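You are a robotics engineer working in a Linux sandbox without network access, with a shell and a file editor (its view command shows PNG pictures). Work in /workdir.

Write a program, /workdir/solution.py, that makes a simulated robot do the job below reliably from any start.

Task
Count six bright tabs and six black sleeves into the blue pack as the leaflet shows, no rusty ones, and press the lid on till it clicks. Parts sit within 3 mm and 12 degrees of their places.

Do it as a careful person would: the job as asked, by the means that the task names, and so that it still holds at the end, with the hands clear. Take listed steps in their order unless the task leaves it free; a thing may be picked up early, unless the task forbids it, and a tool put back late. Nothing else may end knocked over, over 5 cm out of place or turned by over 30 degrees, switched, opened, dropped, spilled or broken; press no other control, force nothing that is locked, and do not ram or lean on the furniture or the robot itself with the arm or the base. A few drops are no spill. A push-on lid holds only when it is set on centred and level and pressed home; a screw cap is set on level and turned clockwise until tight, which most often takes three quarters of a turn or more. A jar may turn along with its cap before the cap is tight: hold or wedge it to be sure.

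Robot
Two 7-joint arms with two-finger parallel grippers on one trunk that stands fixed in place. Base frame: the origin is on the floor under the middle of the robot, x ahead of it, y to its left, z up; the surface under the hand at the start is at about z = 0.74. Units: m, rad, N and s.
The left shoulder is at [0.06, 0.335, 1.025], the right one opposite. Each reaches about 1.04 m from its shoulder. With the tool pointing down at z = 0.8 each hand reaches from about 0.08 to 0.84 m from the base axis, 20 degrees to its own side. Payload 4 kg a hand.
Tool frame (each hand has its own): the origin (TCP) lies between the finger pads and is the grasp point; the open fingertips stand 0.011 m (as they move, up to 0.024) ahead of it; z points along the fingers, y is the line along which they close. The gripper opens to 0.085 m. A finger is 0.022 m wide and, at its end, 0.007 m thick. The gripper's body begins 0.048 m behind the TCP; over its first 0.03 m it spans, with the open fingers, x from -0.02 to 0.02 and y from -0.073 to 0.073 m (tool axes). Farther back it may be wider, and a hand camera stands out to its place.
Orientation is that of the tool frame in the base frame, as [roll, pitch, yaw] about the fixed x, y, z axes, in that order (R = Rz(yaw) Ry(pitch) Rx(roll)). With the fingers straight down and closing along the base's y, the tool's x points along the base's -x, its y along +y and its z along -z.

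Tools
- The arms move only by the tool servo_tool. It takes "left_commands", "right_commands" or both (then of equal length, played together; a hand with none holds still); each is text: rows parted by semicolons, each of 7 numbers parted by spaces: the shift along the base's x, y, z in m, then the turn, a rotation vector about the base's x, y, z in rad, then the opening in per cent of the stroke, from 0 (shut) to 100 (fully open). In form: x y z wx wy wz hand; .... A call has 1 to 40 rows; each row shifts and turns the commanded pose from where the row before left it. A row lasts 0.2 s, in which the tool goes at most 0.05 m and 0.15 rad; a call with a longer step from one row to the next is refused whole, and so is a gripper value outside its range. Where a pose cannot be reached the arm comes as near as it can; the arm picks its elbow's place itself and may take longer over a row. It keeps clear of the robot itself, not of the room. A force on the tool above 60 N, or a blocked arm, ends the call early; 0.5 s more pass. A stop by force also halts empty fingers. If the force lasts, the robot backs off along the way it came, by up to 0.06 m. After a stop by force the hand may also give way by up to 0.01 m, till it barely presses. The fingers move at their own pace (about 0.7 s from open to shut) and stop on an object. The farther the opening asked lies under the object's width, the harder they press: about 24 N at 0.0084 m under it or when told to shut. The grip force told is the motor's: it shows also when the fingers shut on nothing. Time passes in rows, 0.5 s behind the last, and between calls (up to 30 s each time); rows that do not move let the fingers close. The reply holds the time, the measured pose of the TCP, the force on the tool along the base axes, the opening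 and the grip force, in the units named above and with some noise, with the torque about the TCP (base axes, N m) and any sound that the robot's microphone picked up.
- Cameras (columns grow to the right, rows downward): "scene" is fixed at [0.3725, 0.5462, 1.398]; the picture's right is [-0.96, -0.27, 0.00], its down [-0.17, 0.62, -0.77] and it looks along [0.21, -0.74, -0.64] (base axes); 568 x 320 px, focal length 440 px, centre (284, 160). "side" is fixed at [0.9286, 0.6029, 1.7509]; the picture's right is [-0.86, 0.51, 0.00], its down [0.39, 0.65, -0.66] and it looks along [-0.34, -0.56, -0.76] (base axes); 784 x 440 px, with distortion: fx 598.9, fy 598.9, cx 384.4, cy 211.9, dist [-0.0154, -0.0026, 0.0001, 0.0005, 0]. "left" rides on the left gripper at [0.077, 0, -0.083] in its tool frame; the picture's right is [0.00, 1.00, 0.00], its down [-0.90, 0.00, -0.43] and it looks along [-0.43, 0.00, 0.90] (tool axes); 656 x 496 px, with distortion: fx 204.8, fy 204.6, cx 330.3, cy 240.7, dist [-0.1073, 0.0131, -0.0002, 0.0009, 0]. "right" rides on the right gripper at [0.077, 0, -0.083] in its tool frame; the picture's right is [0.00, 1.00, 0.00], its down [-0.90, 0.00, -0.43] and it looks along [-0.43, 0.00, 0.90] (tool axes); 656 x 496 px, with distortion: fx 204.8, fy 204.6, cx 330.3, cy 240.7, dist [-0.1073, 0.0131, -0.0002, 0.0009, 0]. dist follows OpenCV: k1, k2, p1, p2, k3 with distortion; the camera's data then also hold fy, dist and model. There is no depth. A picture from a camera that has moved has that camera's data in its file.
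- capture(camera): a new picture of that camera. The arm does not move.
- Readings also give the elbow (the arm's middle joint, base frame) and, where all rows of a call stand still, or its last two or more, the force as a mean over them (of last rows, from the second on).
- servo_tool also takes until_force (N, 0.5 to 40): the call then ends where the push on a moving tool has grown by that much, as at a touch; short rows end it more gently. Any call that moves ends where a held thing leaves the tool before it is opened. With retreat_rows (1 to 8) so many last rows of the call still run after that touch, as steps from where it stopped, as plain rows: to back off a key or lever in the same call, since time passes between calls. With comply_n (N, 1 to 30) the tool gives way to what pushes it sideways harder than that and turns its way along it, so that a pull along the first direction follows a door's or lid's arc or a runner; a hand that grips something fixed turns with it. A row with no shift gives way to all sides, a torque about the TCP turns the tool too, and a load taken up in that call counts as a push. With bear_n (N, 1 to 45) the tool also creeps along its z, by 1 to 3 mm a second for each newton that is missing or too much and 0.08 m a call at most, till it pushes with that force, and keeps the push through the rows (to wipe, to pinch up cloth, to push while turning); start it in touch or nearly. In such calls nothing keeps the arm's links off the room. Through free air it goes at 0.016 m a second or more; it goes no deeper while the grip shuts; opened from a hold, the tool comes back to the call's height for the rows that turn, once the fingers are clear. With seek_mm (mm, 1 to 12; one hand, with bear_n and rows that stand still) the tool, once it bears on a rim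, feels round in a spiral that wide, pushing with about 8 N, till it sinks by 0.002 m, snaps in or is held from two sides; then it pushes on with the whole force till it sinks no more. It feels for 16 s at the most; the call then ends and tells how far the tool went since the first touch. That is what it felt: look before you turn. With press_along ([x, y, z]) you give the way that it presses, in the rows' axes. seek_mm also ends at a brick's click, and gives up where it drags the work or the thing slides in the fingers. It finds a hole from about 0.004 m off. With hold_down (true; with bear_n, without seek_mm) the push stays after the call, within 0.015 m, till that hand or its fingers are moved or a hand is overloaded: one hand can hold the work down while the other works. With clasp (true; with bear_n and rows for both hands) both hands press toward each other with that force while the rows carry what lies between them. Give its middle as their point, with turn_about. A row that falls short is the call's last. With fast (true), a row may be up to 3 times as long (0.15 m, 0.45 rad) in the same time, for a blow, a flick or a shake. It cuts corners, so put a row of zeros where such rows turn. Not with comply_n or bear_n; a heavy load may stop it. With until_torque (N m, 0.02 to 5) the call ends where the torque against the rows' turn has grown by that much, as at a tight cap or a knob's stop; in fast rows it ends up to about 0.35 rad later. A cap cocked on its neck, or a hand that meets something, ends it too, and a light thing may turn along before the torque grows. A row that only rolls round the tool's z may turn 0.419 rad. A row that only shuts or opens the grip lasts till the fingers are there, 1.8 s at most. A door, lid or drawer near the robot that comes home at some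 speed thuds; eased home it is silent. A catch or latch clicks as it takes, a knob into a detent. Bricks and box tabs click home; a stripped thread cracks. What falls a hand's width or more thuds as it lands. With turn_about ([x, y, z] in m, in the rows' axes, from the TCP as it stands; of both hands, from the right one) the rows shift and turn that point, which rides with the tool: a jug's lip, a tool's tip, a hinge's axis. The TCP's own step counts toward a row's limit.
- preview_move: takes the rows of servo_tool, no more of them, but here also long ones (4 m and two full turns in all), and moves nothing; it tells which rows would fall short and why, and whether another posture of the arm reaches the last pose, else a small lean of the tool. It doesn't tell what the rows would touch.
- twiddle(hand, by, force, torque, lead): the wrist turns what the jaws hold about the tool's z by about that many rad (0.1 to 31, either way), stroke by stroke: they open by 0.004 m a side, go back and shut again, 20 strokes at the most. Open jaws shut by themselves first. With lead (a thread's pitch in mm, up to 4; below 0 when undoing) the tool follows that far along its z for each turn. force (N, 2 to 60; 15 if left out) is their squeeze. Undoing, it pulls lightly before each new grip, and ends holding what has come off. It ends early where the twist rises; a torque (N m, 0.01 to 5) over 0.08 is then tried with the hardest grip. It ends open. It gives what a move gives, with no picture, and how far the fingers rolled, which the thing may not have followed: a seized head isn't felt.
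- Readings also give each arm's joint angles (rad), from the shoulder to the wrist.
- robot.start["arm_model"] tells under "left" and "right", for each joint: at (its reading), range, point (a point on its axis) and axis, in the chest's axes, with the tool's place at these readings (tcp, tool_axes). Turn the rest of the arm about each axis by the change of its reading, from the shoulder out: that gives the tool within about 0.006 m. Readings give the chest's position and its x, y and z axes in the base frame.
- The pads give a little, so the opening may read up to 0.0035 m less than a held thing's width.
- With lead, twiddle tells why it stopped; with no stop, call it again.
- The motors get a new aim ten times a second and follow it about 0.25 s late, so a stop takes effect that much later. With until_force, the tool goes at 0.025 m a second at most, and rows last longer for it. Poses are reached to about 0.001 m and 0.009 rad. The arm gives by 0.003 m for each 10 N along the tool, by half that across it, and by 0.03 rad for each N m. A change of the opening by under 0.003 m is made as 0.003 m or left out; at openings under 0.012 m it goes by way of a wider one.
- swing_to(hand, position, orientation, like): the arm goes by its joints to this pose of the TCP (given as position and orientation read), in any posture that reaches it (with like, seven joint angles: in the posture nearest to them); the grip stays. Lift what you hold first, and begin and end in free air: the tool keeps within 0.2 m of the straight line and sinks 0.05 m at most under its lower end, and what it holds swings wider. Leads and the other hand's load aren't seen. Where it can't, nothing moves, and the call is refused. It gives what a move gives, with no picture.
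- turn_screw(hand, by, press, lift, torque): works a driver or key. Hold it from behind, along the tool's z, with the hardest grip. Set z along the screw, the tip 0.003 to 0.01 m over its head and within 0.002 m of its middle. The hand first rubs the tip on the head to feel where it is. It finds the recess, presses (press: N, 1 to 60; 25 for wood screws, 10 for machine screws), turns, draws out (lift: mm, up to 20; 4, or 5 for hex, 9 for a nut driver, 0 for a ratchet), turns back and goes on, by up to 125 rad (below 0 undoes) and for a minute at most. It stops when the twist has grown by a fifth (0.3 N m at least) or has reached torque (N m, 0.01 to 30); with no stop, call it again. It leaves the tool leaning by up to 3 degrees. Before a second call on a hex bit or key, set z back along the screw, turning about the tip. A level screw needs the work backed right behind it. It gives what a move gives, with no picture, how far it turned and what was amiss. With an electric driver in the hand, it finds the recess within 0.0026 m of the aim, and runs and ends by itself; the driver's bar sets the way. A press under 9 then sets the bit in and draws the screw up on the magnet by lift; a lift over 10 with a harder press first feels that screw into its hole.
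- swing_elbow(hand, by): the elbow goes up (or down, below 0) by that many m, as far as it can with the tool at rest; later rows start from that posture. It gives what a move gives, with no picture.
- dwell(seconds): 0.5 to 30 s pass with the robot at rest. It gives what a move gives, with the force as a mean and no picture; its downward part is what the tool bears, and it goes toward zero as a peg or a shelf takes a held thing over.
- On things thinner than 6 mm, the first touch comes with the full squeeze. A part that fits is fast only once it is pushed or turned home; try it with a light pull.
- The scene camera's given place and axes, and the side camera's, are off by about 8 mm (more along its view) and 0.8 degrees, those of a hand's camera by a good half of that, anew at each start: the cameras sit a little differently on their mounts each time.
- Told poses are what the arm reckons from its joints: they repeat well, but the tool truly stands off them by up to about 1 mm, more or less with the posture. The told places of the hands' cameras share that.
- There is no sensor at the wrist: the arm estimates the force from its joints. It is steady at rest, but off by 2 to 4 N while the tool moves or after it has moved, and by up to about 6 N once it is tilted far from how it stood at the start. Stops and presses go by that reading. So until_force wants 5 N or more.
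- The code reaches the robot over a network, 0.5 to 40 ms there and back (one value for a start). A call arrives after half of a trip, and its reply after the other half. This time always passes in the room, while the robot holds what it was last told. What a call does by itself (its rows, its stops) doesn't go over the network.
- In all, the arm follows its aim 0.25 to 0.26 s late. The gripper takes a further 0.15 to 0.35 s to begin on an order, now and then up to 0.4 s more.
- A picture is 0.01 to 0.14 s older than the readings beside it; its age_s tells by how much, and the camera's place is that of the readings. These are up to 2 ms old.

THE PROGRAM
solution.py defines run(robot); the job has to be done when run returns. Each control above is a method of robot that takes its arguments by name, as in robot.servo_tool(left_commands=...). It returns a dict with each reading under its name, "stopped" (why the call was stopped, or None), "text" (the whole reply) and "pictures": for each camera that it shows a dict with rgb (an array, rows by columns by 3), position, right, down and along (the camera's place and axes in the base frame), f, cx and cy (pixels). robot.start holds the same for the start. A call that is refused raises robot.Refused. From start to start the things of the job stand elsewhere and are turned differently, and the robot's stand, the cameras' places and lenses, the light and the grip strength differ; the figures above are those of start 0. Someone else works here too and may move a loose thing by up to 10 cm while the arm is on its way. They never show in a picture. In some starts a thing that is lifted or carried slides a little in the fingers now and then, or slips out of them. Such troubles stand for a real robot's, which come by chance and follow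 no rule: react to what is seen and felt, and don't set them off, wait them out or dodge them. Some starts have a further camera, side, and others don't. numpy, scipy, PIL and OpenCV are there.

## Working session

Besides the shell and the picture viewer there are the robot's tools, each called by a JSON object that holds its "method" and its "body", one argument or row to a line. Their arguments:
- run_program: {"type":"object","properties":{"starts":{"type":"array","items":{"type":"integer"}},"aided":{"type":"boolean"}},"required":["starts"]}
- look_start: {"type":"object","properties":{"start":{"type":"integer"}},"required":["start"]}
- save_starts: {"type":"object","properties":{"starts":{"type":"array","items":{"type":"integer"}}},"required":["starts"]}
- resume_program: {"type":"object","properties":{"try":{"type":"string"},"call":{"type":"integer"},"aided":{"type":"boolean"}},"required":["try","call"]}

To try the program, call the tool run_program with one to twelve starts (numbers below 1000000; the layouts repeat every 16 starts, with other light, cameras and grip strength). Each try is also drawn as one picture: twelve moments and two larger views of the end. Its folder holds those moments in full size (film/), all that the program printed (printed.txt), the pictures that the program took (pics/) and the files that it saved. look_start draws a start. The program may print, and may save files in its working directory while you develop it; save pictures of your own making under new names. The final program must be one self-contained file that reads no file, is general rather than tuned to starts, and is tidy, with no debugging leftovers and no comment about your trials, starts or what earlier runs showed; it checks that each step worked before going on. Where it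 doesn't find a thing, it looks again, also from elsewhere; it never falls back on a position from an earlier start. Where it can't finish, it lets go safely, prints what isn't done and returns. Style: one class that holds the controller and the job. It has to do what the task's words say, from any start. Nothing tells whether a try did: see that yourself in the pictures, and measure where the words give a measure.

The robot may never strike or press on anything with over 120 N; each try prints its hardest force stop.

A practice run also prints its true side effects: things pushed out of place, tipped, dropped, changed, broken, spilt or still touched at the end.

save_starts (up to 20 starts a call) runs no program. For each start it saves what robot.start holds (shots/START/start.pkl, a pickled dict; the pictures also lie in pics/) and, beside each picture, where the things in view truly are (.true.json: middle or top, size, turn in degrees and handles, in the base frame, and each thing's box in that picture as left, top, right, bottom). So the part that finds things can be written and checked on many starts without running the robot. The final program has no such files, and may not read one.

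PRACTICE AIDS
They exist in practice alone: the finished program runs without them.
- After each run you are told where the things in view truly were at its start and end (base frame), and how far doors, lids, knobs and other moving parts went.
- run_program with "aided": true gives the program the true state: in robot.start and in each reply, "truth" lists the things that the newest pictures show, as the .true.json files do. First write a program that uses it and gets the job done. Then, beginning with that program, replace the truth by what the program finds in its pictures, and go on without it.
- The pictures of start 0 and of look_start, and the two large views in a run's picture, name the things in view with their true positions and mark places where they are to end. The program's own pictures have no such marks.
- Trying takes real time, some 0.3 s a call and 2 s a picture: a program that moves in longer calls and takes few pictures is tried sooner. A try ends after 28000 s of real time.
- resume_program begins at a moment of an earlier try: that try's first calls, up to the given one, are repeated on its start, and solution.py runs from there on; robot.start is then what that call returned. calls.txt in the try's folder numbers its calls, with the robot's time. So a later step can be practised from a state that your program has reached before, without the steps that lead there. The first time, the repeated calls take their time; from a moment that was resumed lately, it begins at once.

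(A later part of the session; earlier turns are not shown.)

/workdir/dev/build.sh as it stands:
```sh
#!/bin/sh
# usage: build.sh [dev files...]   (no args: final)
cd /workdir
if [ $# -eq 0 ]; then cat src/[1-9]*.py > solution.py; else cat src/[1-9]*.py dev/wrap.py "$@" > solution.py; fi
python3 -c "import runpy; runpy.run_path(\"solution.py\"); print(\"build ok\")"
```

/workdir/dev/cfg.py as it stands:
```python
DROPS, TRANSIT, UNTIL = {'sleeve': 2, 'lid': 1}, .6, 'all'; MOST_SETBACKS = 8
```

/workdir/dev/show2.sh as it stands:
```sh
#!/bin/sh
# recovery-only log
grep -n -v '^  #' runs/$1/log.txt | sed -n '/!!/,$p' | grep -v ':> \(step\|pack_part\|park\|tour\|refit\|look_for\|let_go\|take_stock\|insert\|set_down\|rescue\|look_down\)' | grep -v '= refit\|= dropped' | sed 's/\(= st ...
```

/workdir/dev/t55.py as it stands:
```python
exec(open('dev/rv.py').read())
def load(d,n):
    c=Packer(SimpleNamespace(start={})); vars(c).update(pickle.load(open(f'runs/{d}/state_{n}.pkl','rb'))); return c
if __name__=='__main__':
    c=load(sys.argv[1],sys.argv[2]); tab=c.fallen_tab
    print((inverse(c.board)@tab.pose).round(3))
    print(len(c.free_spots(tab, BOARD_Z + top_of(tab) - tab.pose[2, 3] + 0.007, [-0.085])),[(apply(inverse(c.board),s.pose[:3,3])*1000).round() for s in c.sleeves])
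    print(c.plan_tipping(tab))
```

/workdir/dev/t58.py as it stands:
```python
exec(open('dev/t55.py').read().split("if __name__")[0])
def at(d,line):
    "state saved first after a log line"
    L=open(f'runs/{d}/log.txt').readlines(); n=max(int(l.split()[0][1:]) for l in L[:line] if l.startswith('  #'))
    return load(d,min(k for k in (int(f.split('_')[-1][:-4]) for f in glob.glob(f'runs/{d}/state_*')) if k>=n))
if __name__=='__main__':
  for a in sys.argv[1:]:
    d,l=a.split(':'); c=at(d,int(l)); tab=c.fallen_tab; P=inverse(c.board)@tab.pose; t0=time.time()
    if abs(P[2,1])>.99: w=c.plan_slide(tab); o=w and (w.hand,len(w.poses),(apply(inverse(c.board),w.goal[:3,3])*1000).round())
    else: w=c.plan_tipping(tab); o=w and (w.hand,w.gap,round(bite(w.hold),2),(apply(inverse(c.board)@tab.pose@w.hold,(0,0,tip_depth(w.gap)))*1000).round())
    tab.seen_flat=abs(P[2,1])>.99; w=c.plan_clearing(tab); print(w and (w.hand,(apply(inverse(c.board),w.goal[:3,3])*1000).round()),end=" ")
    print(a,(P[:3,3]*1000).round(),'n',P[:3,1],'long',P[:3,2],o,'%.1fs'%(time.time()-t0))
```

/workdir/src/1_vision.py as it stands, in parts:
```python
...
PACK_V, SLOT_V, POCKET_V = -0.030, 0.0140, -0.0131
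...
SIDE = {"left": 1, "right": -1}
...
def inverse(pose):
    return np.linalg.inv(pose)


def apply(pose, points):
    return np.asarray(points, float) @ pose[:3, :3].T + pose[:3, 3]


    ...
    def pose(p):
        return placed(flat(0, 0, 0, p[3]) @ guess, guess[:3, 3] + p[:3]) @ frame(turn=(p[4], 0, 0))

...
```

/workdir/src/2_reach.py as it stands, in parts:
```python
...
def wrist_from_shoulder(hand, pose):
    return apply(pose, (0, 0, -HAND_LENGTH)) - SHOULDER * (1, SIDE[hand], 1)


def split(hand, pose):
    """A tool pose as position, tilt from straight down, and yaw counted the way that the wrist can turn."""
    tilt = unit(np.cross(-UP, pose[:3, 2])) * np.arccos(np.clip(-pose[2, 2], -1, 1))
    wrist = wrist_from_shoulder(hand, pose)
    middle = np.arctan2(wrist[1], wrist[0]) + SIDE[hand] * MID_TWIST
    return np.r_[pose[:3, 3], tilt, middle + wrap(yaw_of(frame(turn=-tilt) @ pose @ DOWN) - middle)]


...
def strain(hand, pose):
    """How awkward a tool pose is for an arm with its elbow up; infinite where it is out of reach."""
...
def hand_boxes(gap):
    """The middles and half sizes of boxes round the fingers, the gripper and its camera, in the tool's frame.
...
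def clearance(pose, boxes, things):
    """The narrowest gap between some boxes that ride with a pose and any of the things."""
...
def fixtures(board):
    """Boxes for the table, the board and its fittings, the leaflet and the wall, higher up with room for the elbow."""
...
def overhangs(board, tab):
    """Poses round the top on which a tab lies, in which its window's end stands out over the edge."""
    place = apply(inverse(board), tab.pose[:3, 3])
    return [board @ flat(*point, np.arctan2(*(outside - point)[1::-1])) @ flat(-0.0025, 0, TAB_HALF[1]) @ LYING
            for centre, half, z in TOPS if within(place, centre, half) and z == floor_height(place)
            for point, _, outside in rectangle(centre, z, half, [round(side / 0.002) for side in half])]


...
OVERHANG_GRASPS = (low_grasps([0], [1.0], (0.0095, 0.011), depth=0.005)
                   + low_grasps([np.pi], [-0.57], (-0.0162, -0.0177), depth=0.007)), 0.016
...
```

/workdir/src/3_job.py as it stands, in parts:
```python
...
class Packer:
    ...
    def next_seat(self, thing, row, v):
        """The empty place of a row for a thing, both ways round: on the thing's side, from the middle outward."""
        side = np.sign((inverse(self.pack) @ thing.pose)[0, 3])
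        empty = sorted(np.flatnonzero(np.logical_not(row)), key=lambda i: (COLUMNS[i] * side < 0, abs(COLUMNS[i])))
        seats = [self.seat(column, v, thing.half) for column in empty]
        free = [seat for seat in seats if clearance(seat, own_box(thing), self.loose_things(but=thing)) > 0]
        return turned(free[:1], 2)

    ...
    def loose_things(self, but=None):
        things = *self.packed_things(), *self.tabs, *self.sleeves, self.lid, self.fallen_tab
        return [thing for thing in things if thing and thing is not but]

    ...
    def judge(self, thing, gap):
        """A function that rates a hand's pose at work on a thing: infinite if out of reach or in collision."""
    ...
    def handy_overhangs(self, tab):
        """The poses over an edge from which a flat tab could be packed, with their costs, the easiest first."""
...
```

```bash
cd /workdir && sh dev/build.sh dev/main.py dev/drop.py dev/cfg.py
```

```text
build ok
```

{"method": "run_program", "body": {
  "starts": [2,4,13,14,3,8,12,11],
  "aided": true
}}

```text
start 2: the program ran to its end; ended at 680 s after 476 calls; force stops 0; side effects: none; picture: runs/030_start2/film.png
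truly, at the start (base frame, m): bright steel tab middle [0.575, 0.194, 0.764], turned -91.0 degrees; black plastic sleeve middle [0.501, -0.038, 0.759], turned 55.0 degrees; black plastic sleeve middle [0.501, 0.131, 0.759], turned 77.0 degrees; bright steel tab middle [0.623, 0.139, 0.764], turned -91.0 degrees; black plastic sleeve middle [0.52, 0.099, 0.759], turned -126.0 degrees; black plastic sleeve middle [0.595, 0.059, 0.759], turned -71.0 degrees; black plastic sleeve middle [0.519, -0.258, 0.759], turned 94.0 degrees; black plastic sleeve middle [0.747, -0.114, 0.75], turned 22.0 degrees; bright steel tab middle [0.615, -0.267, 0.764], turned -91.0 degrees; clear pack lid middle [0.673, -0.006, 0.765], turned 71.0 degrees; blue pack middle [0.575, -0.045, 0.755], turned -91.0 degrees; counting work board middle [0.604, -0.046, 0.75], turned -91.0 degrees
truly, at the end (base frame, m): bright steel tab middle [0.588, -0.01, 0.765], turned -91.0 degrees; black plastic sleeve middle [0.562, -0.033, 0.762], turned 88.0 degrees; bright steel tab middle [0.588, -0.034, 0.765], turned -92.0 degrees; black plastic sleeve middle [0.562, 0.014, 0.762], turned 89.0 degrees; bright steel tab middle [0.588, 0.013, 0.765], turned -91.0 degrees; black plastic sleeve middle [0.562, -0.009, 0.762], turned -93.0 degrees; black plastic sleeve middle [0.56, -0.104, 0.762], turned -90.0 degrees; bright steel tab middle [0.587, -0.057, 0.765], turned -91.0 degrees; bright steel tab middle [0.586, -0.08, 0.765], turned -91.0 degrees; black plastic sleeve middle [0.561, -0.057, 0.762], turned 89.0 degrees; black plastic sleeve middle [0.56, -0.08, 0.762], turned 89.0 degrees; bright steel tab middle [0.586, -0.104, 0.765], turned -91.0 degrees; clear pack lid middle [0.574, -0.045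, 0.768], turned 89.0 degrees; rusty reject tab middle [0.573, 0.122, 0.764], turned -91.0 degrees; rusty reject tab middle [0.616, -0.195, 0.764], turned -91.0 degrees; blue pack middle [0.574, -0.045, 0.755], turned -91.0 degrees
Setback: dropped on purpose.
Setback: dropped on purpose.
Setback: dropped on purpose.
Done: six tabs and six sleeves are packed, and the lid clicked.
cpu 25

start 4: the program ran to its end; ended at 766 s after 511 calls; force stops 0; side effects: none; picture: runs/030_start4/film.png
truly, at the start (base frame, m): bright steel tab middle [0.686, 0.121, 0.764], turned -97.0 degrees; black plastic sleeve middle [0.781, 0.182, 0.75], turned -172.0 degrees; bright steel tab middle [0.673, 0.013, 0.764], turned -97.0 degrees; black plastic sleeve middle [0.835, 0.04, 0.744], turned 83.0 degrees; bright steel tab middle [0.729, 0.061, 0.764], turned -97.0 degrees; black plastic sleeve middle [0.606, -0.131, 0.759], turned -149.0 degrees; black plastic sleeve middle [0.617, -0.217, 0.759], turned -86.0 degrees; bright steel tab middle [0.639, -0.283, 0.764], turned -97.0 degrees; bright steel tab middle [0.635, -0.318, 0.764], turned -97.0 degrees; black plastic sleeve middle [0.623, -0.06, 0.759], turned -27.0 degrees; black plastic sleeve middle [0.708, -0.021, 0.759], turned -9.0 degrees; bright steel tab middle [0.683, -0.342, 0.764], turned -97.0 degrees; clear pack lid middle [0.767, -0.228, 0.765], turned -108.0 degrees; rusty reject tab middle [0.678, 0.049, 0.764], turned -97.0 degrees; rusty reject tab middle [0.691, -0.27, 0.764], turned -97.0 degrees; blue pack middle [0.663, -0.117, 0.755], turned -97.0 degrees
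truly, at the end (base frame, m): bright steel tab middle [0.681, -0.084, 0.765], turned -97.0 degrees; black plastic sleeve middle [0.657, -0.058, 0.762], turned 83.0 degrees; bright steel tab middle [0.679, -0.107, 0.765], turned -97.0 degrees; black plastic sleeve middle [0.643, -0.175, 0.762], turned -97.0 degrees; bright steel tab middle [0.684, -0.06, 0.765], turned -97.0 degrees; black plastic sleeve middle [0.648, -0.127, 0.762], turned -97.0 degrees; black plastic sleeve middle [0.646, -0.151, 0.762], turned -96.0 degrees; bright steel tab middle [0.676, -0.131, 0.765], turned -97.0 degrees; bright steel tab middle [0.672, -0.154, 0.765], turned -97.0 degrees; black plastic sleeve middle [0.652, -0.104, 0.762], turned 84.0 degrees; black plastic sleeve middle [0.654, -0.08, 0.762], turned 82.0 degrees; bright steel tab middle [0.67, -0.178, 0.765], turned -97.0 degrees; clear pack lid middle [0.663, -0.117, 0.768], turned -97.0 degrees; rusty reject tab middle [0.691, -0.27, 0.764], turned -97.0 degrees; blue pack middle [0.663, -0.117, 0.755], turned -97.0 degrees; counting work board middle [0.693, -0.121, 0.75], turned -97.0 degrees
Setback: dropped on purpose.
Setback: dropped on purpose.
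Setback: dropped on purpose.
Done: six tabs and six sleeves are packed, and the lid clicked.
cpu 24

start 13: the program ran to its end; ended at 974 s after 682 calls; force stops 0; side effects: none; picture: runs/030_start13/film.png
truly, at the start (base frame, m): bright steel tab middle [0.605, 0.232, 0.764], turned -84.0 degrees; black plastic sleeve middle [0.754, 0.088, 0.759], turned 129.0 degrees; bright steel tab middle [0.617, 0.125, 0.764], turned -84.0 degrees; black plastic sleeve middle [0.518, 0.024, 0.75], turned -90.0 degrees; bright steel tab middle [0.661, 0.184, 0.764], turned -84.0 degrees; black plastic sleeve middle [0.591, 0.09, 0.759], turned -39.0 degrees; black plastic sleeve middle [0.781, -0.238, 0.759], turned -12.0 degrees; bright steel tab middle [0.655, -0.207, 0.764], turned -84.0 degrees; black plastic sleeve middle [0.616, -0.206, 0.759], turned 94.0 degrees; black plastic sleeve middle [0.563, -0.173, 0.75], turned -64.0 degrees; bright steel tab middle [0.707, -0.219, 0.764], turned -84.0 degrees; clear pack lid middle [0.773, -0.097, 0.765], turned -105.0 degrees; rusty reject tab middle [0.613, 0.161, 0.764], turned -84.0 degrees; rusty reject tab middle [0.699, -0.148, 0.764], turned -84.0 degrees; blue pack middle [0.637, -0.005, 0.755], turned -84.0 degrees; counting work board middle [0.667, -0.001, 0.75], turned -84.0 degrees
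truly, at the end (base frame, m): bright steel tab middle [0.651, 0.008, 0.765], turned -83.0 degrees; black plastic sleeve middle [0.621, 0.028, 0.762], turned 97.0 degrees; bright steel tab middle [0.648, 0.032, 0.765], turned -83.0 degrees; black plastic sleeve middle [0.618, 0.052, 0.762], turned -84.0 degrees; bright steel tab middle [0.646, 0.054, 0.765], turned -84.0 degrees; black plastic sleeve middle [0.624, 0.004, 0.762], turned -83.0 degrees; black plastic sleeve middle [0.632, -0.066, 0.762], turned 98.0 degrees; bright steel tab middle [0.656, -0.039, 0.765], turned -83.0 degrees; bright steel tab middle [0.654, -0.016, 0.765], turned -84.0 degrees; black plastic sleeve middle [0.63, -0.043, 0.762], turned 98.0 degrees; black plastic sleeve middle [0.627, -0.019, 0.762], turned -84.0 degrees; bright steel tab middle [0.659, -0.062, 0.765], turned -83.0 degrees; clear pack lid middle [0.638, -0.006, 0.768], turned -84.0 degrees; rusty reject tab middle [0.613, 0.161, 0.764], turned -84.0 degrees; rusty reject tab middle [0.699, -0.148, 0.764], turned -84.0 degrees; blue pack middle [0.638, -0.006, 0.755], turned -84.0 degrees
Setback: dropped on purpose.
Setback: dropped on purpose.
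Setback: a part slipped from the fingers.
Setback: dropped on purpose.
Done: six tabs and six sleeves are packed, and the lid clicked.
cpu 32

start 14: the program ran to its end; ended at 841 s after 551 calls; force stops 0; side effects: none; picture: runs/030_start14/film.png
truly, at the start (base frame, m): black plastic sleeve middle [0.52, 0.233, 0.75], turned -85.0 degrees; black plastic sleeve middle [0.523, 0.2, 0.759], turned 135.0 degrees; black plastic sleeve middle [0.546, -0.158, 0.759], turned 28.0 degrees; black plastic sleeve middle [0.567, -0.359, 0.75], turned -67.0 degrees; black plastic sleeve middle [0.707, -0.06, 0.759], turned 169.0 degrees; black plastic sleeve middle [0.68, 0.042, 0.759], turned 39.0 degrees; clear pack lid middle [0.511, 0.022, 0.765], turned 88.0 degrees; blue pack middle [0.578, -0.06, 0.755], turned -93.0 degrees; counting work board middle [0.608, -0.062, 0.75], turned -93.0 degrees
truly, at the end (base frame, m): bright steel tab middle [0.593, -0.05, 0.765], turned -93.0 degrees; black plastic sleeve middle [0.52, 0.233, 0.75], turned -85.0 degrees; bright steel tab middle [0.595, -0.026, 0.765], turned -93.0 degrees; black plastic sleeve middle [0.523, 0.2, 0.759], turned 135.0 degrees; bright steel tab middle [0.596, -0.003, 0.765], turned -93.0 degrees; black plastic sleeve middle [0.418, 0.047, 0.75], turned 25.0 degrees; black plastic sleeve middle [0.567, -0.359, 0.75], turned -67.0 degrees; bright steel tab middle [0.578, -0.228, 0.76], turned -93.0 degrees; bright steel tab middle [0.592, -0.097, 0.765], turned 87.0 degrees; black plastic sleeve middle [0.707, -0.06, 0.759], turned 169.0 degrees; black plastic sleeve middle [0.68, 0.042, 0.759], turned 39.0 degrees; bright steel tab middle [0.593, -0.073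, 0.765], turned -93.0 degrees; clear pack lid middle [0.511, 0.022, 0.765], turned 88.0 degrees; rusty reject tab middle [0.616, -0.211, 0.764], turned -93.0 degrees; rusty reject tab middle [0.581, 0.107, 0.764], turned -93.0 degrees; blue pack middle [0.579, -0.061, 0.755], turned -93.0 degrees
Setback: a part slipped from the fingers.
Setback: the fingers found nothing.
Setback: the fingers found nothing.
Setback: no bright tab was found within reach.
Setback: no bright tab was found within reach.
Setback: no bright tab was found within reach.
Setback: no bright tab was found within reach.
Setback: no bright tab was found within reach.
Setback: no bright tab was found within reach.
Not done: 1 tabs and 6 sleeves are missing from the pack, and the lid isn't pressed on.
cpu 101

start 3: the program ran to its end; ended at 1088 s after 785 calls; force stops 0; side effects: none; picture: runs/030_start3/film.png
truly, at the start (base frame, m): bright steel tab middle [0.587, 0.246, 0.764], turned -88.0 degrees; black plastic sleeve middle [0.716, 0.151, 0.759], turned 0.0 degrees; black plastic sleeve middle [0.541, 0.19, 0.759], turned 26.0 degrees; bright steel tab middle [0.638, 0.193, 0.764], turned -88.0 degrees; black plastic sleeve middle [0.693, 0.137, 0.759], turned -17.0 degrees; black plastic sleeve middle [0.666, 0.183, 0.759], turned -100.0 degrees; black plastic sleeve middle [0.693, -0.245, 0.759], turned 47.0 degrees; black plastic sleeve middle [0.541, -0.21, 0.759], turned -29.0 degrees; bright steel tab middle [0.649, -0.212, 0.764], turned -88.0 degrees; clear pack lid middle [0.739, -0.085, 0.765], turned 84.0 degrees; rusty reject tab middle [0.647, -0.14, 0.764], turned -88.0 degrees; blue pack middle [0.598, 0.007, 0.755], turned -88.0 degrees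; counting work board middle [0.628, 0.008, 0.75], turned -88.0 degrees
truly, at the end (base frame, m): bright steel tab middle [0.6, 0.027, 0.765], turned -91.0 degrees; black plastic sleeve middle [0.572, 0.074, 0.762], turned -92.0 degrees; bright steel tab middle [0.6, 0.05, 0.765], turned -91.0 degrees; black plastic sleeve middle [0.57, -0.044, 0.762], turned 88.0 degrees; bright steel tab middle [0.601, 0.074, 0.765], turned -91.0 degrees; black plastic sleeve middle [0.572, 0.051, 0.762], turned -91.0 degrees; black plastic sleeve middle [0.571, 0.027, 0.762], turned -92.0 degrees; bright steel tab middle [0.599, -0.021, 0.765], turned -91.0 degrees; bright steel tab middle [0.597, 0.003, 0.765], turned -91.0 degrees; black plastic sleeve middle [0.571, -0.02, 0.762], turned 89.0 degrees; black plastic sleeve middle [0.571, 0.003, 0.762], turned 88.0 degrees; bright steel tab middle [0.627, -0.049, 0.749], turned 62.0 degrees; clear pack lid middle [0.453, 0.057, 0.756], turned 91.0 degrees; rusty reject tab middle [0.583, 0.18, 0.764], turned -91.0 degrees; rusty reject tab middle [0.627, -0.137, 0.764], turned -91.0 degrees; blue pack middle [0.584, 0.015, 0.755], turned -91.0 degrees
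Setback: dropped on purpose.
Setback: dropped on purpose.
Setback: dropped on purpose.
Setback: a part doesn't go into its place.
Setback: the fingers found nothing.
Setback: the lid isn't where it was.
Setback: the lid isn't where it was.
Setback: the lid isn't where it was.
Setback: the fingers found nothing.
Not done: 0 tabs and 0 sleeves are missing from the pack, and the lid isn't pressed on.
cpu 55

start 8: the program ran to its end; ended at 1232 s after 884 calls; force stops 0; side effects: none; picture: runs/030_start8/film.png
truly, at the start (base frame, m): bright steel tab middle [0.681, 0.189, 0.764], turned -94.0 degrees; black plastic sleeve middle [0.761, 0.214, 0.759], turned -133.0 degrees; black plastic sleeve middle [0.584, 0.213, 0.75], turned 67.0 degrees; black plastic sleeve middle [0.63, -0.209, 0.759], turned -84.0 degrees; black plastic sleeve middle [0.559, -0.284, 0.75], turned 54.0 degrees; bright steel tab middle [0.649, -0.252, 0.764], turned -94.0 degrees; black plastic sleeve middle [0.832, -0.049, 0.75], turned -48.0 degrees; black plastic sleeve middle [0.644, -0.328, 0.75], turned 35.0 degrees; bright steel tab middle [0.698, -0.273, 0.764], turned -94.0 degrees; clear pack lid middle [0.761, -0.056, 0.765], turned -94.0 degrees; rusty reject tab middle [0.703, -0.201, 0.764], turned -94.0 degrees; rusty reject tab middle [0.676, 0.117, 0.764], turned -94.0 degrees; blue pack middle [0.669, -0.05, 0.755], turned -94.0 degrees; counting work board middle [0.699, -0.052, 0.75], turned -94.0 degrees
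truly, at the end (base frame, m): bright steel tab middle [0.683, -0.038, 0.765], turned -94.0 degrees; black plastic sleeve middle [0.655, -0.036, 0.762], turned -96.0 degrees; bright steel tab middle [0.685, -0.015, 0.765], turned -94.0 degrees; black plastic sleeve middle [0.659, 0.011, 0.762], turned -94.0 degrees; bright steel tab middle [0.687, 0.008, 0.765], turned -94.0 degrees; black plastic sleeve middle [0.65, -0.107, 0.762], turned -94.0 degrees; black plastic sleeve middle [0.653, -0.06, 0.762], turned 85.0 degrees; bright steel tab middle [0.676, -0.108, 0.765], turned -94.0 degrees; bright steel tab middle [0.681, -0.061, 0.765], turned -94.0 degrees; black plastic sleeve middle [0.651, -0.083, 0.762], turned -95.0 degrees; black plastic sleeve middle [0.657, -0.013, 0.762], turned 78.0 degrees; bright steel tab middle [0.678, -0.085, 0.765], turned -94.0 degrees; clear pack lid middle [0.477, -0.087, 0.756], turned -92.0 degrees; rusty reject tab middle [0.703, -0.201, 0.764], turned -94.0 degrees; rusty reject tab middle [0.676, 0.117, 0.764], turned -94.0 degrees; blue pack middle [0.667, -0.049, 0.755], turned -94.0 degrees
Setback: dropped on purpose.
Setback: dropped on purpose.
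Setback: dropped on purpose.
Setback: the right arm fell short.
Setback: the left arm fell short.
Setback: the right arm fell short.
Setback: the right arm fell short.
Setback: a part slipped from the fingers.
Setback: the right arm fell short.
Not done: 0 tabs and 0 sleeves are missing from the pack, and the lid isn't pressed on.
cpu 47

start 12: the program ran to its end; ended at 1405 s after 979 calls; force stops 0; side effects: none; picture: runs/030_start12/film.png
truly, at the start (base frame, m): black plastic sleeve middle [0.627, 0.21, 0.759], turned 17.0 degrees; black plastic sleeve middle [0.625, 0.185, 0.759], turned -101.0 degrees; black plastic sleeve middle [0.836, 0.085, 0.744], turned 90.0 degrees; black plastic sleeve middle [0.769, -0.269, 0.744], turned 10.0 degrees; black plastic sleeve middle [0.596, -0.178, 0.75], turned -2.0 degrees; black plastic sleeve middle [0.692, -0.286, 0.75], turned -116.0 degrees; clear pack lid middle [0.781, 0.208, 0.765], turned 88.0 degrees
truly, at the end (base frame, m): bright steel tab middle [0.699, 0.022, 0.765], turned -89.0 degrees; black plastic sleeve middle [0.673, 0.022, 0.762], turned -89.0 degrees; black plastic sleeve middle [0.674, -0.026, 0.762], turned -89.0 degrees; bright steel tab middle [0.698, 0.069, 0.765], turned -89.0 degrees; black plastic sleeve middle [0.672, 0.069, 0.762], turned 91.0 degrees; black plastic sleeve middle [0.674, -0.049, 0.762], turned 91.0 degrees; bright steel tab middle [0.7, -0.025, 0.765], turned -89.0 degrees; bright steel tab middle [0.699, -0.001, 0.765], turned -89.0 degrees; black plastic sleeve middle [0.673, 0.045, 0.762], turned 91.0 degrees; black plastic sleeve middle [0.674, -0.002, 0.762], turned -89.0 degrees; bright steel tab middle [0.7, -0.048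, 0.765], turned -89.0 degrees; clear pack lid middle [0.686, 0.01, 0.768], turned 91.0 degrees; rusty reject tab middle [0.735, -0.137, 0.764], turned -89.0 degrees
Setback: dropped on purpose.
Setback: dropped on purpose.
Setback: dropped on purpose.
Setback: the lid isn't where it was.
Setback: the lid sits too high to be pressed.
Setback: the lid isn't where it was.
Setback: the lid isn't where it was.
Setback: the lid sits too high to be pressed.
Done: six tabs and six sleeves are packed, and the lid clicked.
cpu 57

start 11: the program ran to its end; ended at 965 s after 647 calls; force stops 0; side effects: none; picture: runs/030_start11/film.png
truly, at the start (base frame, m): bright steel tab middle [0.654, 0.254, 0.764], turned -85.0 degrees; black plastic sleeve middle [0.593, 0.233, 0.759], turned 65.0 degrees; bright steel tab middle [0.663, 0.146, 0.764], turned -85.0 degrees; black plastic sleeve middle [0.576, 0.156, 0.745], turned 98.0 degrees; bright steel tab middle [0.709, 0.205, 0.764], turned -85.0 degrees; black plastic sleeve middle [0.611, 0.326, 0.75], turned -107.0 degrees; black plastic sleeve middle [0.595, -0.111, 0.75], turned 66.0 degrees; bright steel tab middle [0.689, -0.15, 0.764], turned -85.0 degrees; bright steel tab middle [0.692, -0.186, 0.764], turned -85.0 degrees; black plastic sleeve middle [0.658, -0.094, 0.759], turned 73.0 degrees; black plastic sleeve middle [0.851, -0.152, 0.75], turned 115.0 degrees; clear pack lid middle [0.701, -0.316, 0.756], turned -153.0 degrees; rusty reject tab middle [0.737, -0.128, 0.764], turned -85.0 degrees; rusty reject tab middle [0.66, 0.182, 0.764], turned -85.0 degrees; blue pack middle [0.68, 0.016, 0.755], turned -85.0 degrees; counting work board middle [0.71, 0.019, 0.75],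 turned -85.0 degrees
truly, at the end (base frame, m): bright steel tab middle [0.692, 0.03, 0.765], turned -86.0 degrees; black plastic sleeve middle [0.671, -0.042, 0.762], turned 94.0 degrees; bright steel tab middle [0.691, 0.053, 0.765], turned -85.0 degrees; black plastic sleeve middle [0.662, 0.075, 0.762], turned -86.0 degrees; bright steel tab middle [0.69, 0.077, 0.765], turned -86.0 degrees; black plastic sleeve middle [0.666, 0.028, 0.762], turned -85.0 degrees; black plastic sleeve middle [0.667, 0.005, 0.762], turned 96.0 degrees; bright steel tab middle [0.696, -0.017, 0.765], turned -87.0 degrees; bright steel tab middle [0.695, 0.006, 0.765], turned -86.0 degrees; black plastic sleeve middle [0.669, -0.019, 0.762], turned 94.0 degrees; black plastic sleeve middle [0.664, 0.052, 0.762], turned 94.0 degrees; bright steel tab middle [0.699, -0.04, 0.765], turned -86.0 degrees; clear pack lid middle [0.68, 0.017, 0.768], turned 95.0 degrees; rusty reject tab middle [0.66, 0.182, 0.764], turned -85.0 degrees; rusty reject tab middle [0.737, -0.128, 0.764], turned -85.0 degrees
Setback: dropped on purpose.
Setback: dropped on purpose.
Setback: dropped on purpose.
Setback: the lid isn't where it was.
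Done: six tabs and six sleeves are packed, and the lid clicked.
cpu 34
```

```bash
cd /workdir && cat dev/show3.sh; for s in 3 8 12 11 2 4 13; do echo "--- $s"; n=$(grep -n '> pick_lid' runs/030_start$s/log.txt | head -1 | cut -d: -f1); sh dev/show3.sh 030_start$s $n 60 130; done
```

```text
#!/bin/sh
# sleeve/lid recovery log: RUN FROMLINE N
grep -n -v '^  #' runs/$1/log.txt | awk -F: -v a=${2:-0} '$1>=a' | grep -v ':> \(step\|pack_part\|park\|tour\|refit\|look_for\|let_go\|take_stock\|insert\|set_down\|look_down\|pick_lid\)' | sed 's/\.[0-9],/,/g; s/= stock RR 111111/S /; s/ fallen None//' | awk '/= left/{printf " [%s]", $3; next} /= refit/{sub(/^[0-9]*:= refit/,""); printf " rf%s", $0; next} {printf "\n%s", $0}END{print ""}' | cut -c1-${4:-210} | head -${3:-20}
--- 3

593:> pick right cost1.8 lean6/6 (96,108,765,y172 s0.87) [0.9]
600:= lid (96,108,765,y172 s0.87) (96,108,765,y172,t0)
603:= dropped 3 6
604:!! step dropped on purpose
657:S 111111 lid (50,118,758,y173 s0.81)
664:> pick right cost3.6 lean13/14 (51,116,765,y173 s0.81) [0.2]
670:= lid (51,116,765,y173 s0.81) (51,115,764,y173,t167) [-6.7]
687:> pick right cost0.3 lean0/0 (-53,-174,757,y180 s0.81) [0.3]
692:= lid (-53,-174,757,y180 s0.81) (-53,-174,756,y179,t180) [13.0] [12.6] [12.6] [12.5] [12.7] [12.7] [12.5] [12.4] [12.8] [12.7]
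786:!! step a part doesn't go into its place [0.2]
840:= stock  111111111111 (-43,-48,762,y89 L1.00 s0.88) (50,-53,762,y86 L0.99 s0.86) (-20,-50,762,y89 L0.99 s0.85) (27,-52,761,y87
847:> pick right cost1.5 lean3/5 (185,-41,763,y-3 s0.54) [0.0]
853:!! step the fingers found nothing
903:= stock  111111111111 (3,-50,761,y87 L1.00 s0.86) (27,-51,761,y86 L1.00 s0.84) (50,-54,763,y87 L0.93 s0.80) (-20,-49,761,y87 L
910:!! step the lid isn't where it was
958:= stock  111111111111 (50,-53,760,y86 L0.99 s0.86) (3,-51,762,y90 L1.00 s0.86) (27,-52,760,y88 L1.00 s0.85) (-20,-49,761,y89 L
966:!! step the lid isn't where it was
1013:= stock  111111111111 (50,-54,764,y88 L0.95 s0.87) (27,-52,761,y88 L1.00 s0.84) (3,-50,762,y89 L1.00 s0.83) (-42,-50,765,y89 
1020:!! step the lid isn't where it was
1067:= stock  111111111111 (3,-51,762,y88 L0.98 s0.87) (-20,-49,761,y87 L1.00 s0.85) (-43,-48,762,y88 L1.00 s0.82) (50,-54,763,y89
1074:> pick right cost2.4 lean11/7 (185,-38,767,y-2 s0.54) [0.9]
1080:!! step the fingers found nothing
--- 8

729:> pick right cost3.2 lean8/8 (-0,62,765,y-0 s0.88) [-0.4]
734:= lid (-0,62,765,y-0 s0.88) (0,62,765,y0,t0) [0.1]
750:> pick right cost0.6 lean0/0 (-101,-175,756,y0 s0.88) [-0.3]
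757:= lid (-101,-175,756,y0 s0.88) (-100,-174,756,y0,t0)
760:= dropped 2 5
761:!! step dropped on purpose
817:S 111111 lid (-72,-69,766,y172 s0.63)
824:> pick left cost2.0 lean1/5 (-75,-69,767,y172 s0.63) [-0.2]
830:= lid (-75,-69,767,y172 s0.63) (-69,-69,777,y-8,t150) [1.9]
850:> pick right cost0.7 lean0/0 (-45,-217,756,y-179 s0.63) [-0.3]
855:= lid (-45,-217,756,y-179 s0.63) (-43,-216,756,y2,t180)
862:!! step the right arm fell short [0.5]
923:S 111111 lid (-41,-216,755,y3 s0.51)
932:> pick left cost1.6 lean6/6 (-42,-215,756,y2 s0.51) [-0.5]
938:= lid (-42,-215,756,y2 s0.51) (-43,-215,756,y2,t180)
945:!! step the left arm fell short [0.5]
1007:S 111111 lid (-41,-215,755,y3 s0.49)
1020:> pick right cost1.8 lean0/0 (-44,-217,756,y2 s0.49) [-0.9]
1025:= lid (-44,-217,756,y2 s0.49) (-43,-216,756,y2,t180)
1032:!! step the right arm fell short [0.4]
1096:S 111111 lid (-43,-216,755,y1 s0.43)
1112:> pick right cost2.4 lean6/6 (-44,-217,756,y1 s0.43) [-0.6]
1119:= lid (-44,-217,756,y1 s0.43) (-44,-215,756,y1,t180)
1127:!! step the right arm fell short
1131:!! let_go a part slipped from the fingers
1183:S 111111 lid (-31,-171,761,y132 s0.66)
1190:> pick right cost2.1 lean10/9 (-31,-171,762,y132 s0.66) [-0.4]
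1196:= lid (-31,-171,762,y132 s0.66) (-30,-170,761,y-48,t176) [3.7]
1213:> pick right cost2.0 lean11/11 (49,-218,756,y-179 s0.66) [-0.3]
1219:= lid (49,-218,756,y-179 s0.66) (50,-219,756,y1,t180)
1226:!! step the right arm fell short [1.0]
--- 12

793:> pick left cost2.6 lean5/5 (-194,69,764,y-3 s0.88) [0.2]
798:= lid (-194,69,764,y-3 s0.88) (-195,69,765,y177,t0) [1.1]
814:> pick left cost1.0 lean0/0 (50,-220,756,y0 s0.88) [0.8]
819:= lid (50,-220,756,y0 s0.88) (50,-219,756,y180,t0)
822:= dropped 8 11
823:!! step dropped on purpose
890:S 111111 lid (-2,-25,772,y2 s0.98)
897:!! step the lid isn't where it was
963:S 111111 lid (1,-28,771,y5 s0.78)
966:> pick right cost2.3 lean0/0 (0,-30,769,y-0 s0.78) [-0.3]
977:= lid (0,-30,769,y-0 s0.78) (-3,-30,775,y181,t2) [3.4]
986:> press_lid right [6.7]
991:!! step the lid sits too high to be pressed
1052:S 111111 lid (1,-29,773,y2 s0.79)
1063:!! step the lid isn't where it was
1132:S 111111 lid (3,-29,775,y2 s0.76)
1139:!! step the lid isn't where it was
1206:S 111111 lid (1,-30,772,y5 s0.58)
1209:> pick left cost2.3 lean11/11 (0,-30,769,y-0 s0.58) [-0.3]
1216:= lid (0,-30,769,y-0 s0.58) (-3,-29,775,y181,t2) [2.0]
1225:> press_lid left [5.8]
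1230:!! step the lid sits too high to be pressed
1299:S 111111 lid (3,-28,773,y2 s0.77)
1306:> pick left cost2.6 lean14/14 (5,-22,772,y-3 s0.77) [-0.5]
1313:= lid (5,-22,772,y-3 s0.77) (-2,-27,776,y180,t2) [-2.5]
1330:> pick left cost1.9 lean11/11 (43,-175,756,y2 s0.77) [0.6]
1335:= lid (43,-175,756,y2 s0.77) (42,-174,756,y182,t0) [2.1]
1345:> press_lid left [-0.8]
--- 11

712:> pick right cost3.7 lean11/11 (333,-39,755,y111 s0.51) [-0.5]
718:= lid (333,-39,755,y111 s0.51) (332,-37,756,y-68,t0)
721:= dropped 17 20
722:!! step dropped on purpose
791:S 111111 lid (6,-32,774,y-1 s0.97)
798:> pick left cost1.3 lean0/0 (-3,-35,772,y-1 s0.97) [0.0]
807:= lid (-3,-35,772,y-1 s0.97) (7,-34,777,y180,t5) [-3.0]
823:!! step the lid isn't where it was
872:S 111111 lid (12,-218,755,y1 s0.60)
881:> pick right cost1.1 lean0/0 (11,-218,756,y1 s0.60) [-0.5]
889:= lid (11,-218,756,y1 s0.60) (10,-219,756,y181,t0) [3.0]
898:> press_lid right [-0.5]
--- 2

575:> pick right cost1.1 lean0/0 (-40,68,765,y162 s0.88) [-0.5]
580:= lid (-40,68,765,y162 s0.88) (-41,67,765,y162,t0)
583:= dropped 2 5
584:!! step dropped on purpose
632:S 111111 lid (-12,18,763,y-3 s0.84)
639:> pick right cost6.8 lean19/11 (-11,18,761,y-3 s0.84) [0.3]
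645:= lid (-11,18,761,y-3 s0.84) (-11,20,772,y179,t17) [-4.5]
661:> pick right cost0.2 lean0/0 (-49,-173,756,y2 s0.84) [-0.1]
667:= lid (-49,-173,756,y2 s0.84) (-50,-174,756,y181,t0) [3.5]
679:> press_lid right [-0.4]
--- 4

658:> pick right cost1.3 lean0/0 (98,85,765,y-12 s0.90) [0.2]
663:= lid (98,85,765,y-12 s0.90) (98,85,765,y-11,t0)
666:= dropped 0 3
667:!! step dropped on purpose
717:S 111111 lid (90,77,765,y-11 s0.93)
726:> pick right cost1.2 lean0/0 (91,78,765,y-10 s0.93) [0.1]
731:= lid (91,78,765,y-10 s0.93) (90,78,765,y-10,t0) [2.9]
740:> press_lid right [-0.5]
--- 13

845:> pick right cost2.9 lean14/14 (106,95,765,y-22 s0.80) [0.1]
850:= lid (106,95,765,y-22 s0.80) (108,96,765,y-22,t0) [0.9]
867:> pick right cost0.5 lean0/0 (-100,-173,756,y-1 s0.80) [-0.6]
875:= lid (-100,-173,756,y-1 s0.80) (-99,-172,756,y-1,t0)
878:= dropped 4 7
879:!! step dropped on purpose
931:S 111111 lid (-42,-101,764,y-1 s0.64)
940:> pick left cost1.9 lean0/0 (-42,-102,764,y-1 s0.64) [0.1]
945:= lid (-42,-102,764,y-1 s0.64) (-42,-102,765,y-1,t0) [3.2]
954:> press_lid left [-0.8]
```

```bash
cd /workdir && sh dev/show2.sh 030_start14 | head -30 | cut -c1-200
```

```text
148:!! step a part slipped from the fingers
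198:= stock RbbRb 111000000000 None
210:!! step the fingers found nothing
378:= stock RR 111110000000 (167,-22,759,y93 L0.99 s1.05)
393:= flat (167,-22,760,y90 s0.49) (167,-23,760,y-0,t90)
394:> make_room no bright tab was found within reach
399:> pick right cost0.2 lean0/0 (98,-58,759,y115 s0.94) [0.3] [0.5]
425:!! step no bright tab was found within reach
539:= stock RR 111110000000 (167,-22,759,y93 s1.04)
606:= stock RR 111110000000 (167,-23,759,y89 L0.99 s1.06)
671:= stock RR 111110000000 (167,-22,759,y90 L0.99 s1.06)
737:= stock RR 111110000000 (167,-23,759,y91 L0.99 s1.05)
```

```bash
cd /workdir && cat > dev/t66.py <<'E'
exec(open('dev/t58.py').read().split("if __name__=='__main__'")[0])
c=at('030_start14',424); tab=c.fallen_tab
print([(apply(inverse(c.board),x.pose[:3,3])*1000).round() for x in c.sleeves+[c.lid]], c.slots)
print((inverse(c.board)@tab.pose).round(3))
holds,gap=OVERHANG_GRASPS
e=c.judge(tab,gap); seats=c.next_seat(tab,c.slots,SLOT_V)
for h in SIDE:
  for hold in holds[::2]:
    for s in seats:
        P=s@hold; print(h,P[:3,2],'strain',strain(h,P),'fix',clearance(P,hand_boxes(gap),fixtures(c.board)).round(4),'loose',clearance(P,hand_boxes(gap),c.loose_things(but=tab)).round(4), wrist_from_shoulder(h,P))
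print(len(c.handy_overhangs(tab)))
for g in overhangs(c.board,tab)[::6]:
    print((apply(inverse(c.board),g[:3,3])*1000).round(),[ '%s %.1f/%.1f/%.1f'%(h[0],strain(h,g@hold),1000*clearance(g@hold,hand_boxes(gap),fixtures(c.board)),1000*clearance(g@hold,hand_boxes(gap),c.loose_things(but=tab))) for h in SIDE for hold in holds[::2]])
E
python3 dev/t66.py
```

```text
[array([299., -27., 751.]), array([-290., -102.,  751.]), array([ -6.,  98., 759.]), array([-107.,   67.,  759.]), array([-257.,  -98.,  759.]), array([-100., -195.,  750.]), array([ -78., -102.,  764.])] [True, True, True, True, True, False]
[[-1.   -0.    0.    0.17]
 [ 0.   -0.    1.   -0.02]
 [-0.    1.    0.    0.76]
 [ 0.    0.    0.    1.  ]]
left [-0.54  0.03 -0.84] strain inf fix 0.0024 loose 0.0026 [ 0.72 -0.46  0.03]
left [ 0.54 -0.03 -0.84] strain inf fix 0.0009 loose 0.0025 [ 0.35 -0.44  0.03]
left [-0.84  0.05 -0.54] strain inf fix -0.0322 loose 0.0026 [ 0.81 -0.47 -0.07]
left [ 0.84 -0.05 -0.54] strain 4.33012068896574 fix 0.0009 loose 0.0026 [ 0.25 -0.44 -0.07]
right [-0.54  0.03 -0.84] strain inf fix 0.0024 loose 0.0026 [0.72 0.21 0.03]
right [ 0.54 -0.03 -0.84] strain 5.6157107622409965 fix 0.0009 loose 0.0025 [0.35 0.23 0.03]
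right [-0.84  0.05 -0.54] strain inf fix -0.0322 loose 0.0026 [ 0.81  0.2  -0.07]
right [ 0.84 -0.05 -0.54] strain 2.891704563982782 fix 0.0009 loose 0.0026 [ 0.25  0.23 -0.07]
20
[119. -47. 760.] ['l inf/3.5/46.0', 'l inf/2.0/43.5', 'r inf/3.5/46.0', 'r inf/2.0/43.5']
[142. -47. 760.] ['l inf/3.5/59.7', 'l inf/2.0/57.9', 'r inf/3.5/59.7', 'r inf/2.0/57.9']
[166. -47. 760.] ['l inf/3.5/59.7', 'l inf/2.0/59.7', 'r inf/3.5/59.7', 'r inf/2.0/59.7']
[189. -47. 760.] ['l inf/3.5/59.7', 'l inf/2.0/59.7', 'r inf/3.5/59.7', 'r inf/2.0/59.7']
[212. -47. 760.] ['l inf/3.5/57.7', 'l inf/2.0/47.9', 'r inf/3.5/57.7', 'r inf/2.0/47.9']
[236. -47. 760.] ['l inf/3.5/41.3', 'l inf/2.0/39.2', 'r inf/3.5/41.3', 'r inf/2.0/39.2']
[117. -42. 760.] ['l 1.5/3.5/0.1', 'l 0.7/2.0/6.2', 'r inf/3.5/0.1', 'r 0.3/2.0/6.2']
[117. -19. 760.] ['l 1.4/3.5/5.6', 'l 0.8/2.0/8.9', 'r 3.1/3.5/5.6', 'r 0.3/2.0/8.9']
[117.   3. 760.] ['l 1.3/3.5/5.7', 'l 0.8/2.0/8.9', 'r inf/3.5/5.7', 'r 0.4/2.0/8.9']
[117.  26. 760.] ['l 1.3/3.5/5.7', 'l 1.0/2.0/15.5', 'r inf/3.5/5.7', 'r 0.6/2.0/15.5']
[138.  28. 760.] ['l inf/-75.6/9.7', 'l inf/2.0/9.7', 'r inf/-75.6/9.7', 'r inf/2.0/9.7']
[162.  28. 760.] ['l inf/-75.6/9.7', 'l inf/2.0/9.7', 'r inf/-75.6/9.7', 'r inf/2.0/9.7']
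[185.  28. 760.] ['l inf/-75.6/15.0', 'l inf/2.0/15.0', 'r inf/-75.6/15.0', 'r inf/2.0/15.0']
[208.  28. 760.] ['l inf/-75.6/31.3', 'l inf/2.0/31.3', 'r inf/-75.6/31.3', 'r inf/2.0/31.3']
[232.  27. 760.] ['l inf/-66.3/44.3', 'l inf/2.0/33.7', 'r inf/-66.3/44.3', 'r inf/2.0/33.7']
[253. -46. 760.] ['l inf/-154.1/8.8', 'l inf/-106.8/16.0', 'r 1.2/-154.1/8.8', 'r 0.3/-106.8/16.0']
[253. -23. 760.] ['l inf/-154.1/8.8', 'l inf/-106.8/16.0', 'r 1.2/-154.1/8.8', 'r 0.3/-106.8/16.0']
[253.  -0. 760.] ['l inf/-154.1/8.8', 'l inf/-106.8/16.0', 'r 1.1/-154.1/8.8', 'r 0.3/-106.8/16.0']
[253.  22. 760.] ['l inf/-154.1/8.8', 'l inf/-106.8/19.6', 'r 1.1/-154.1/8.8', 'r 0.3/-106.8/19.6']
```

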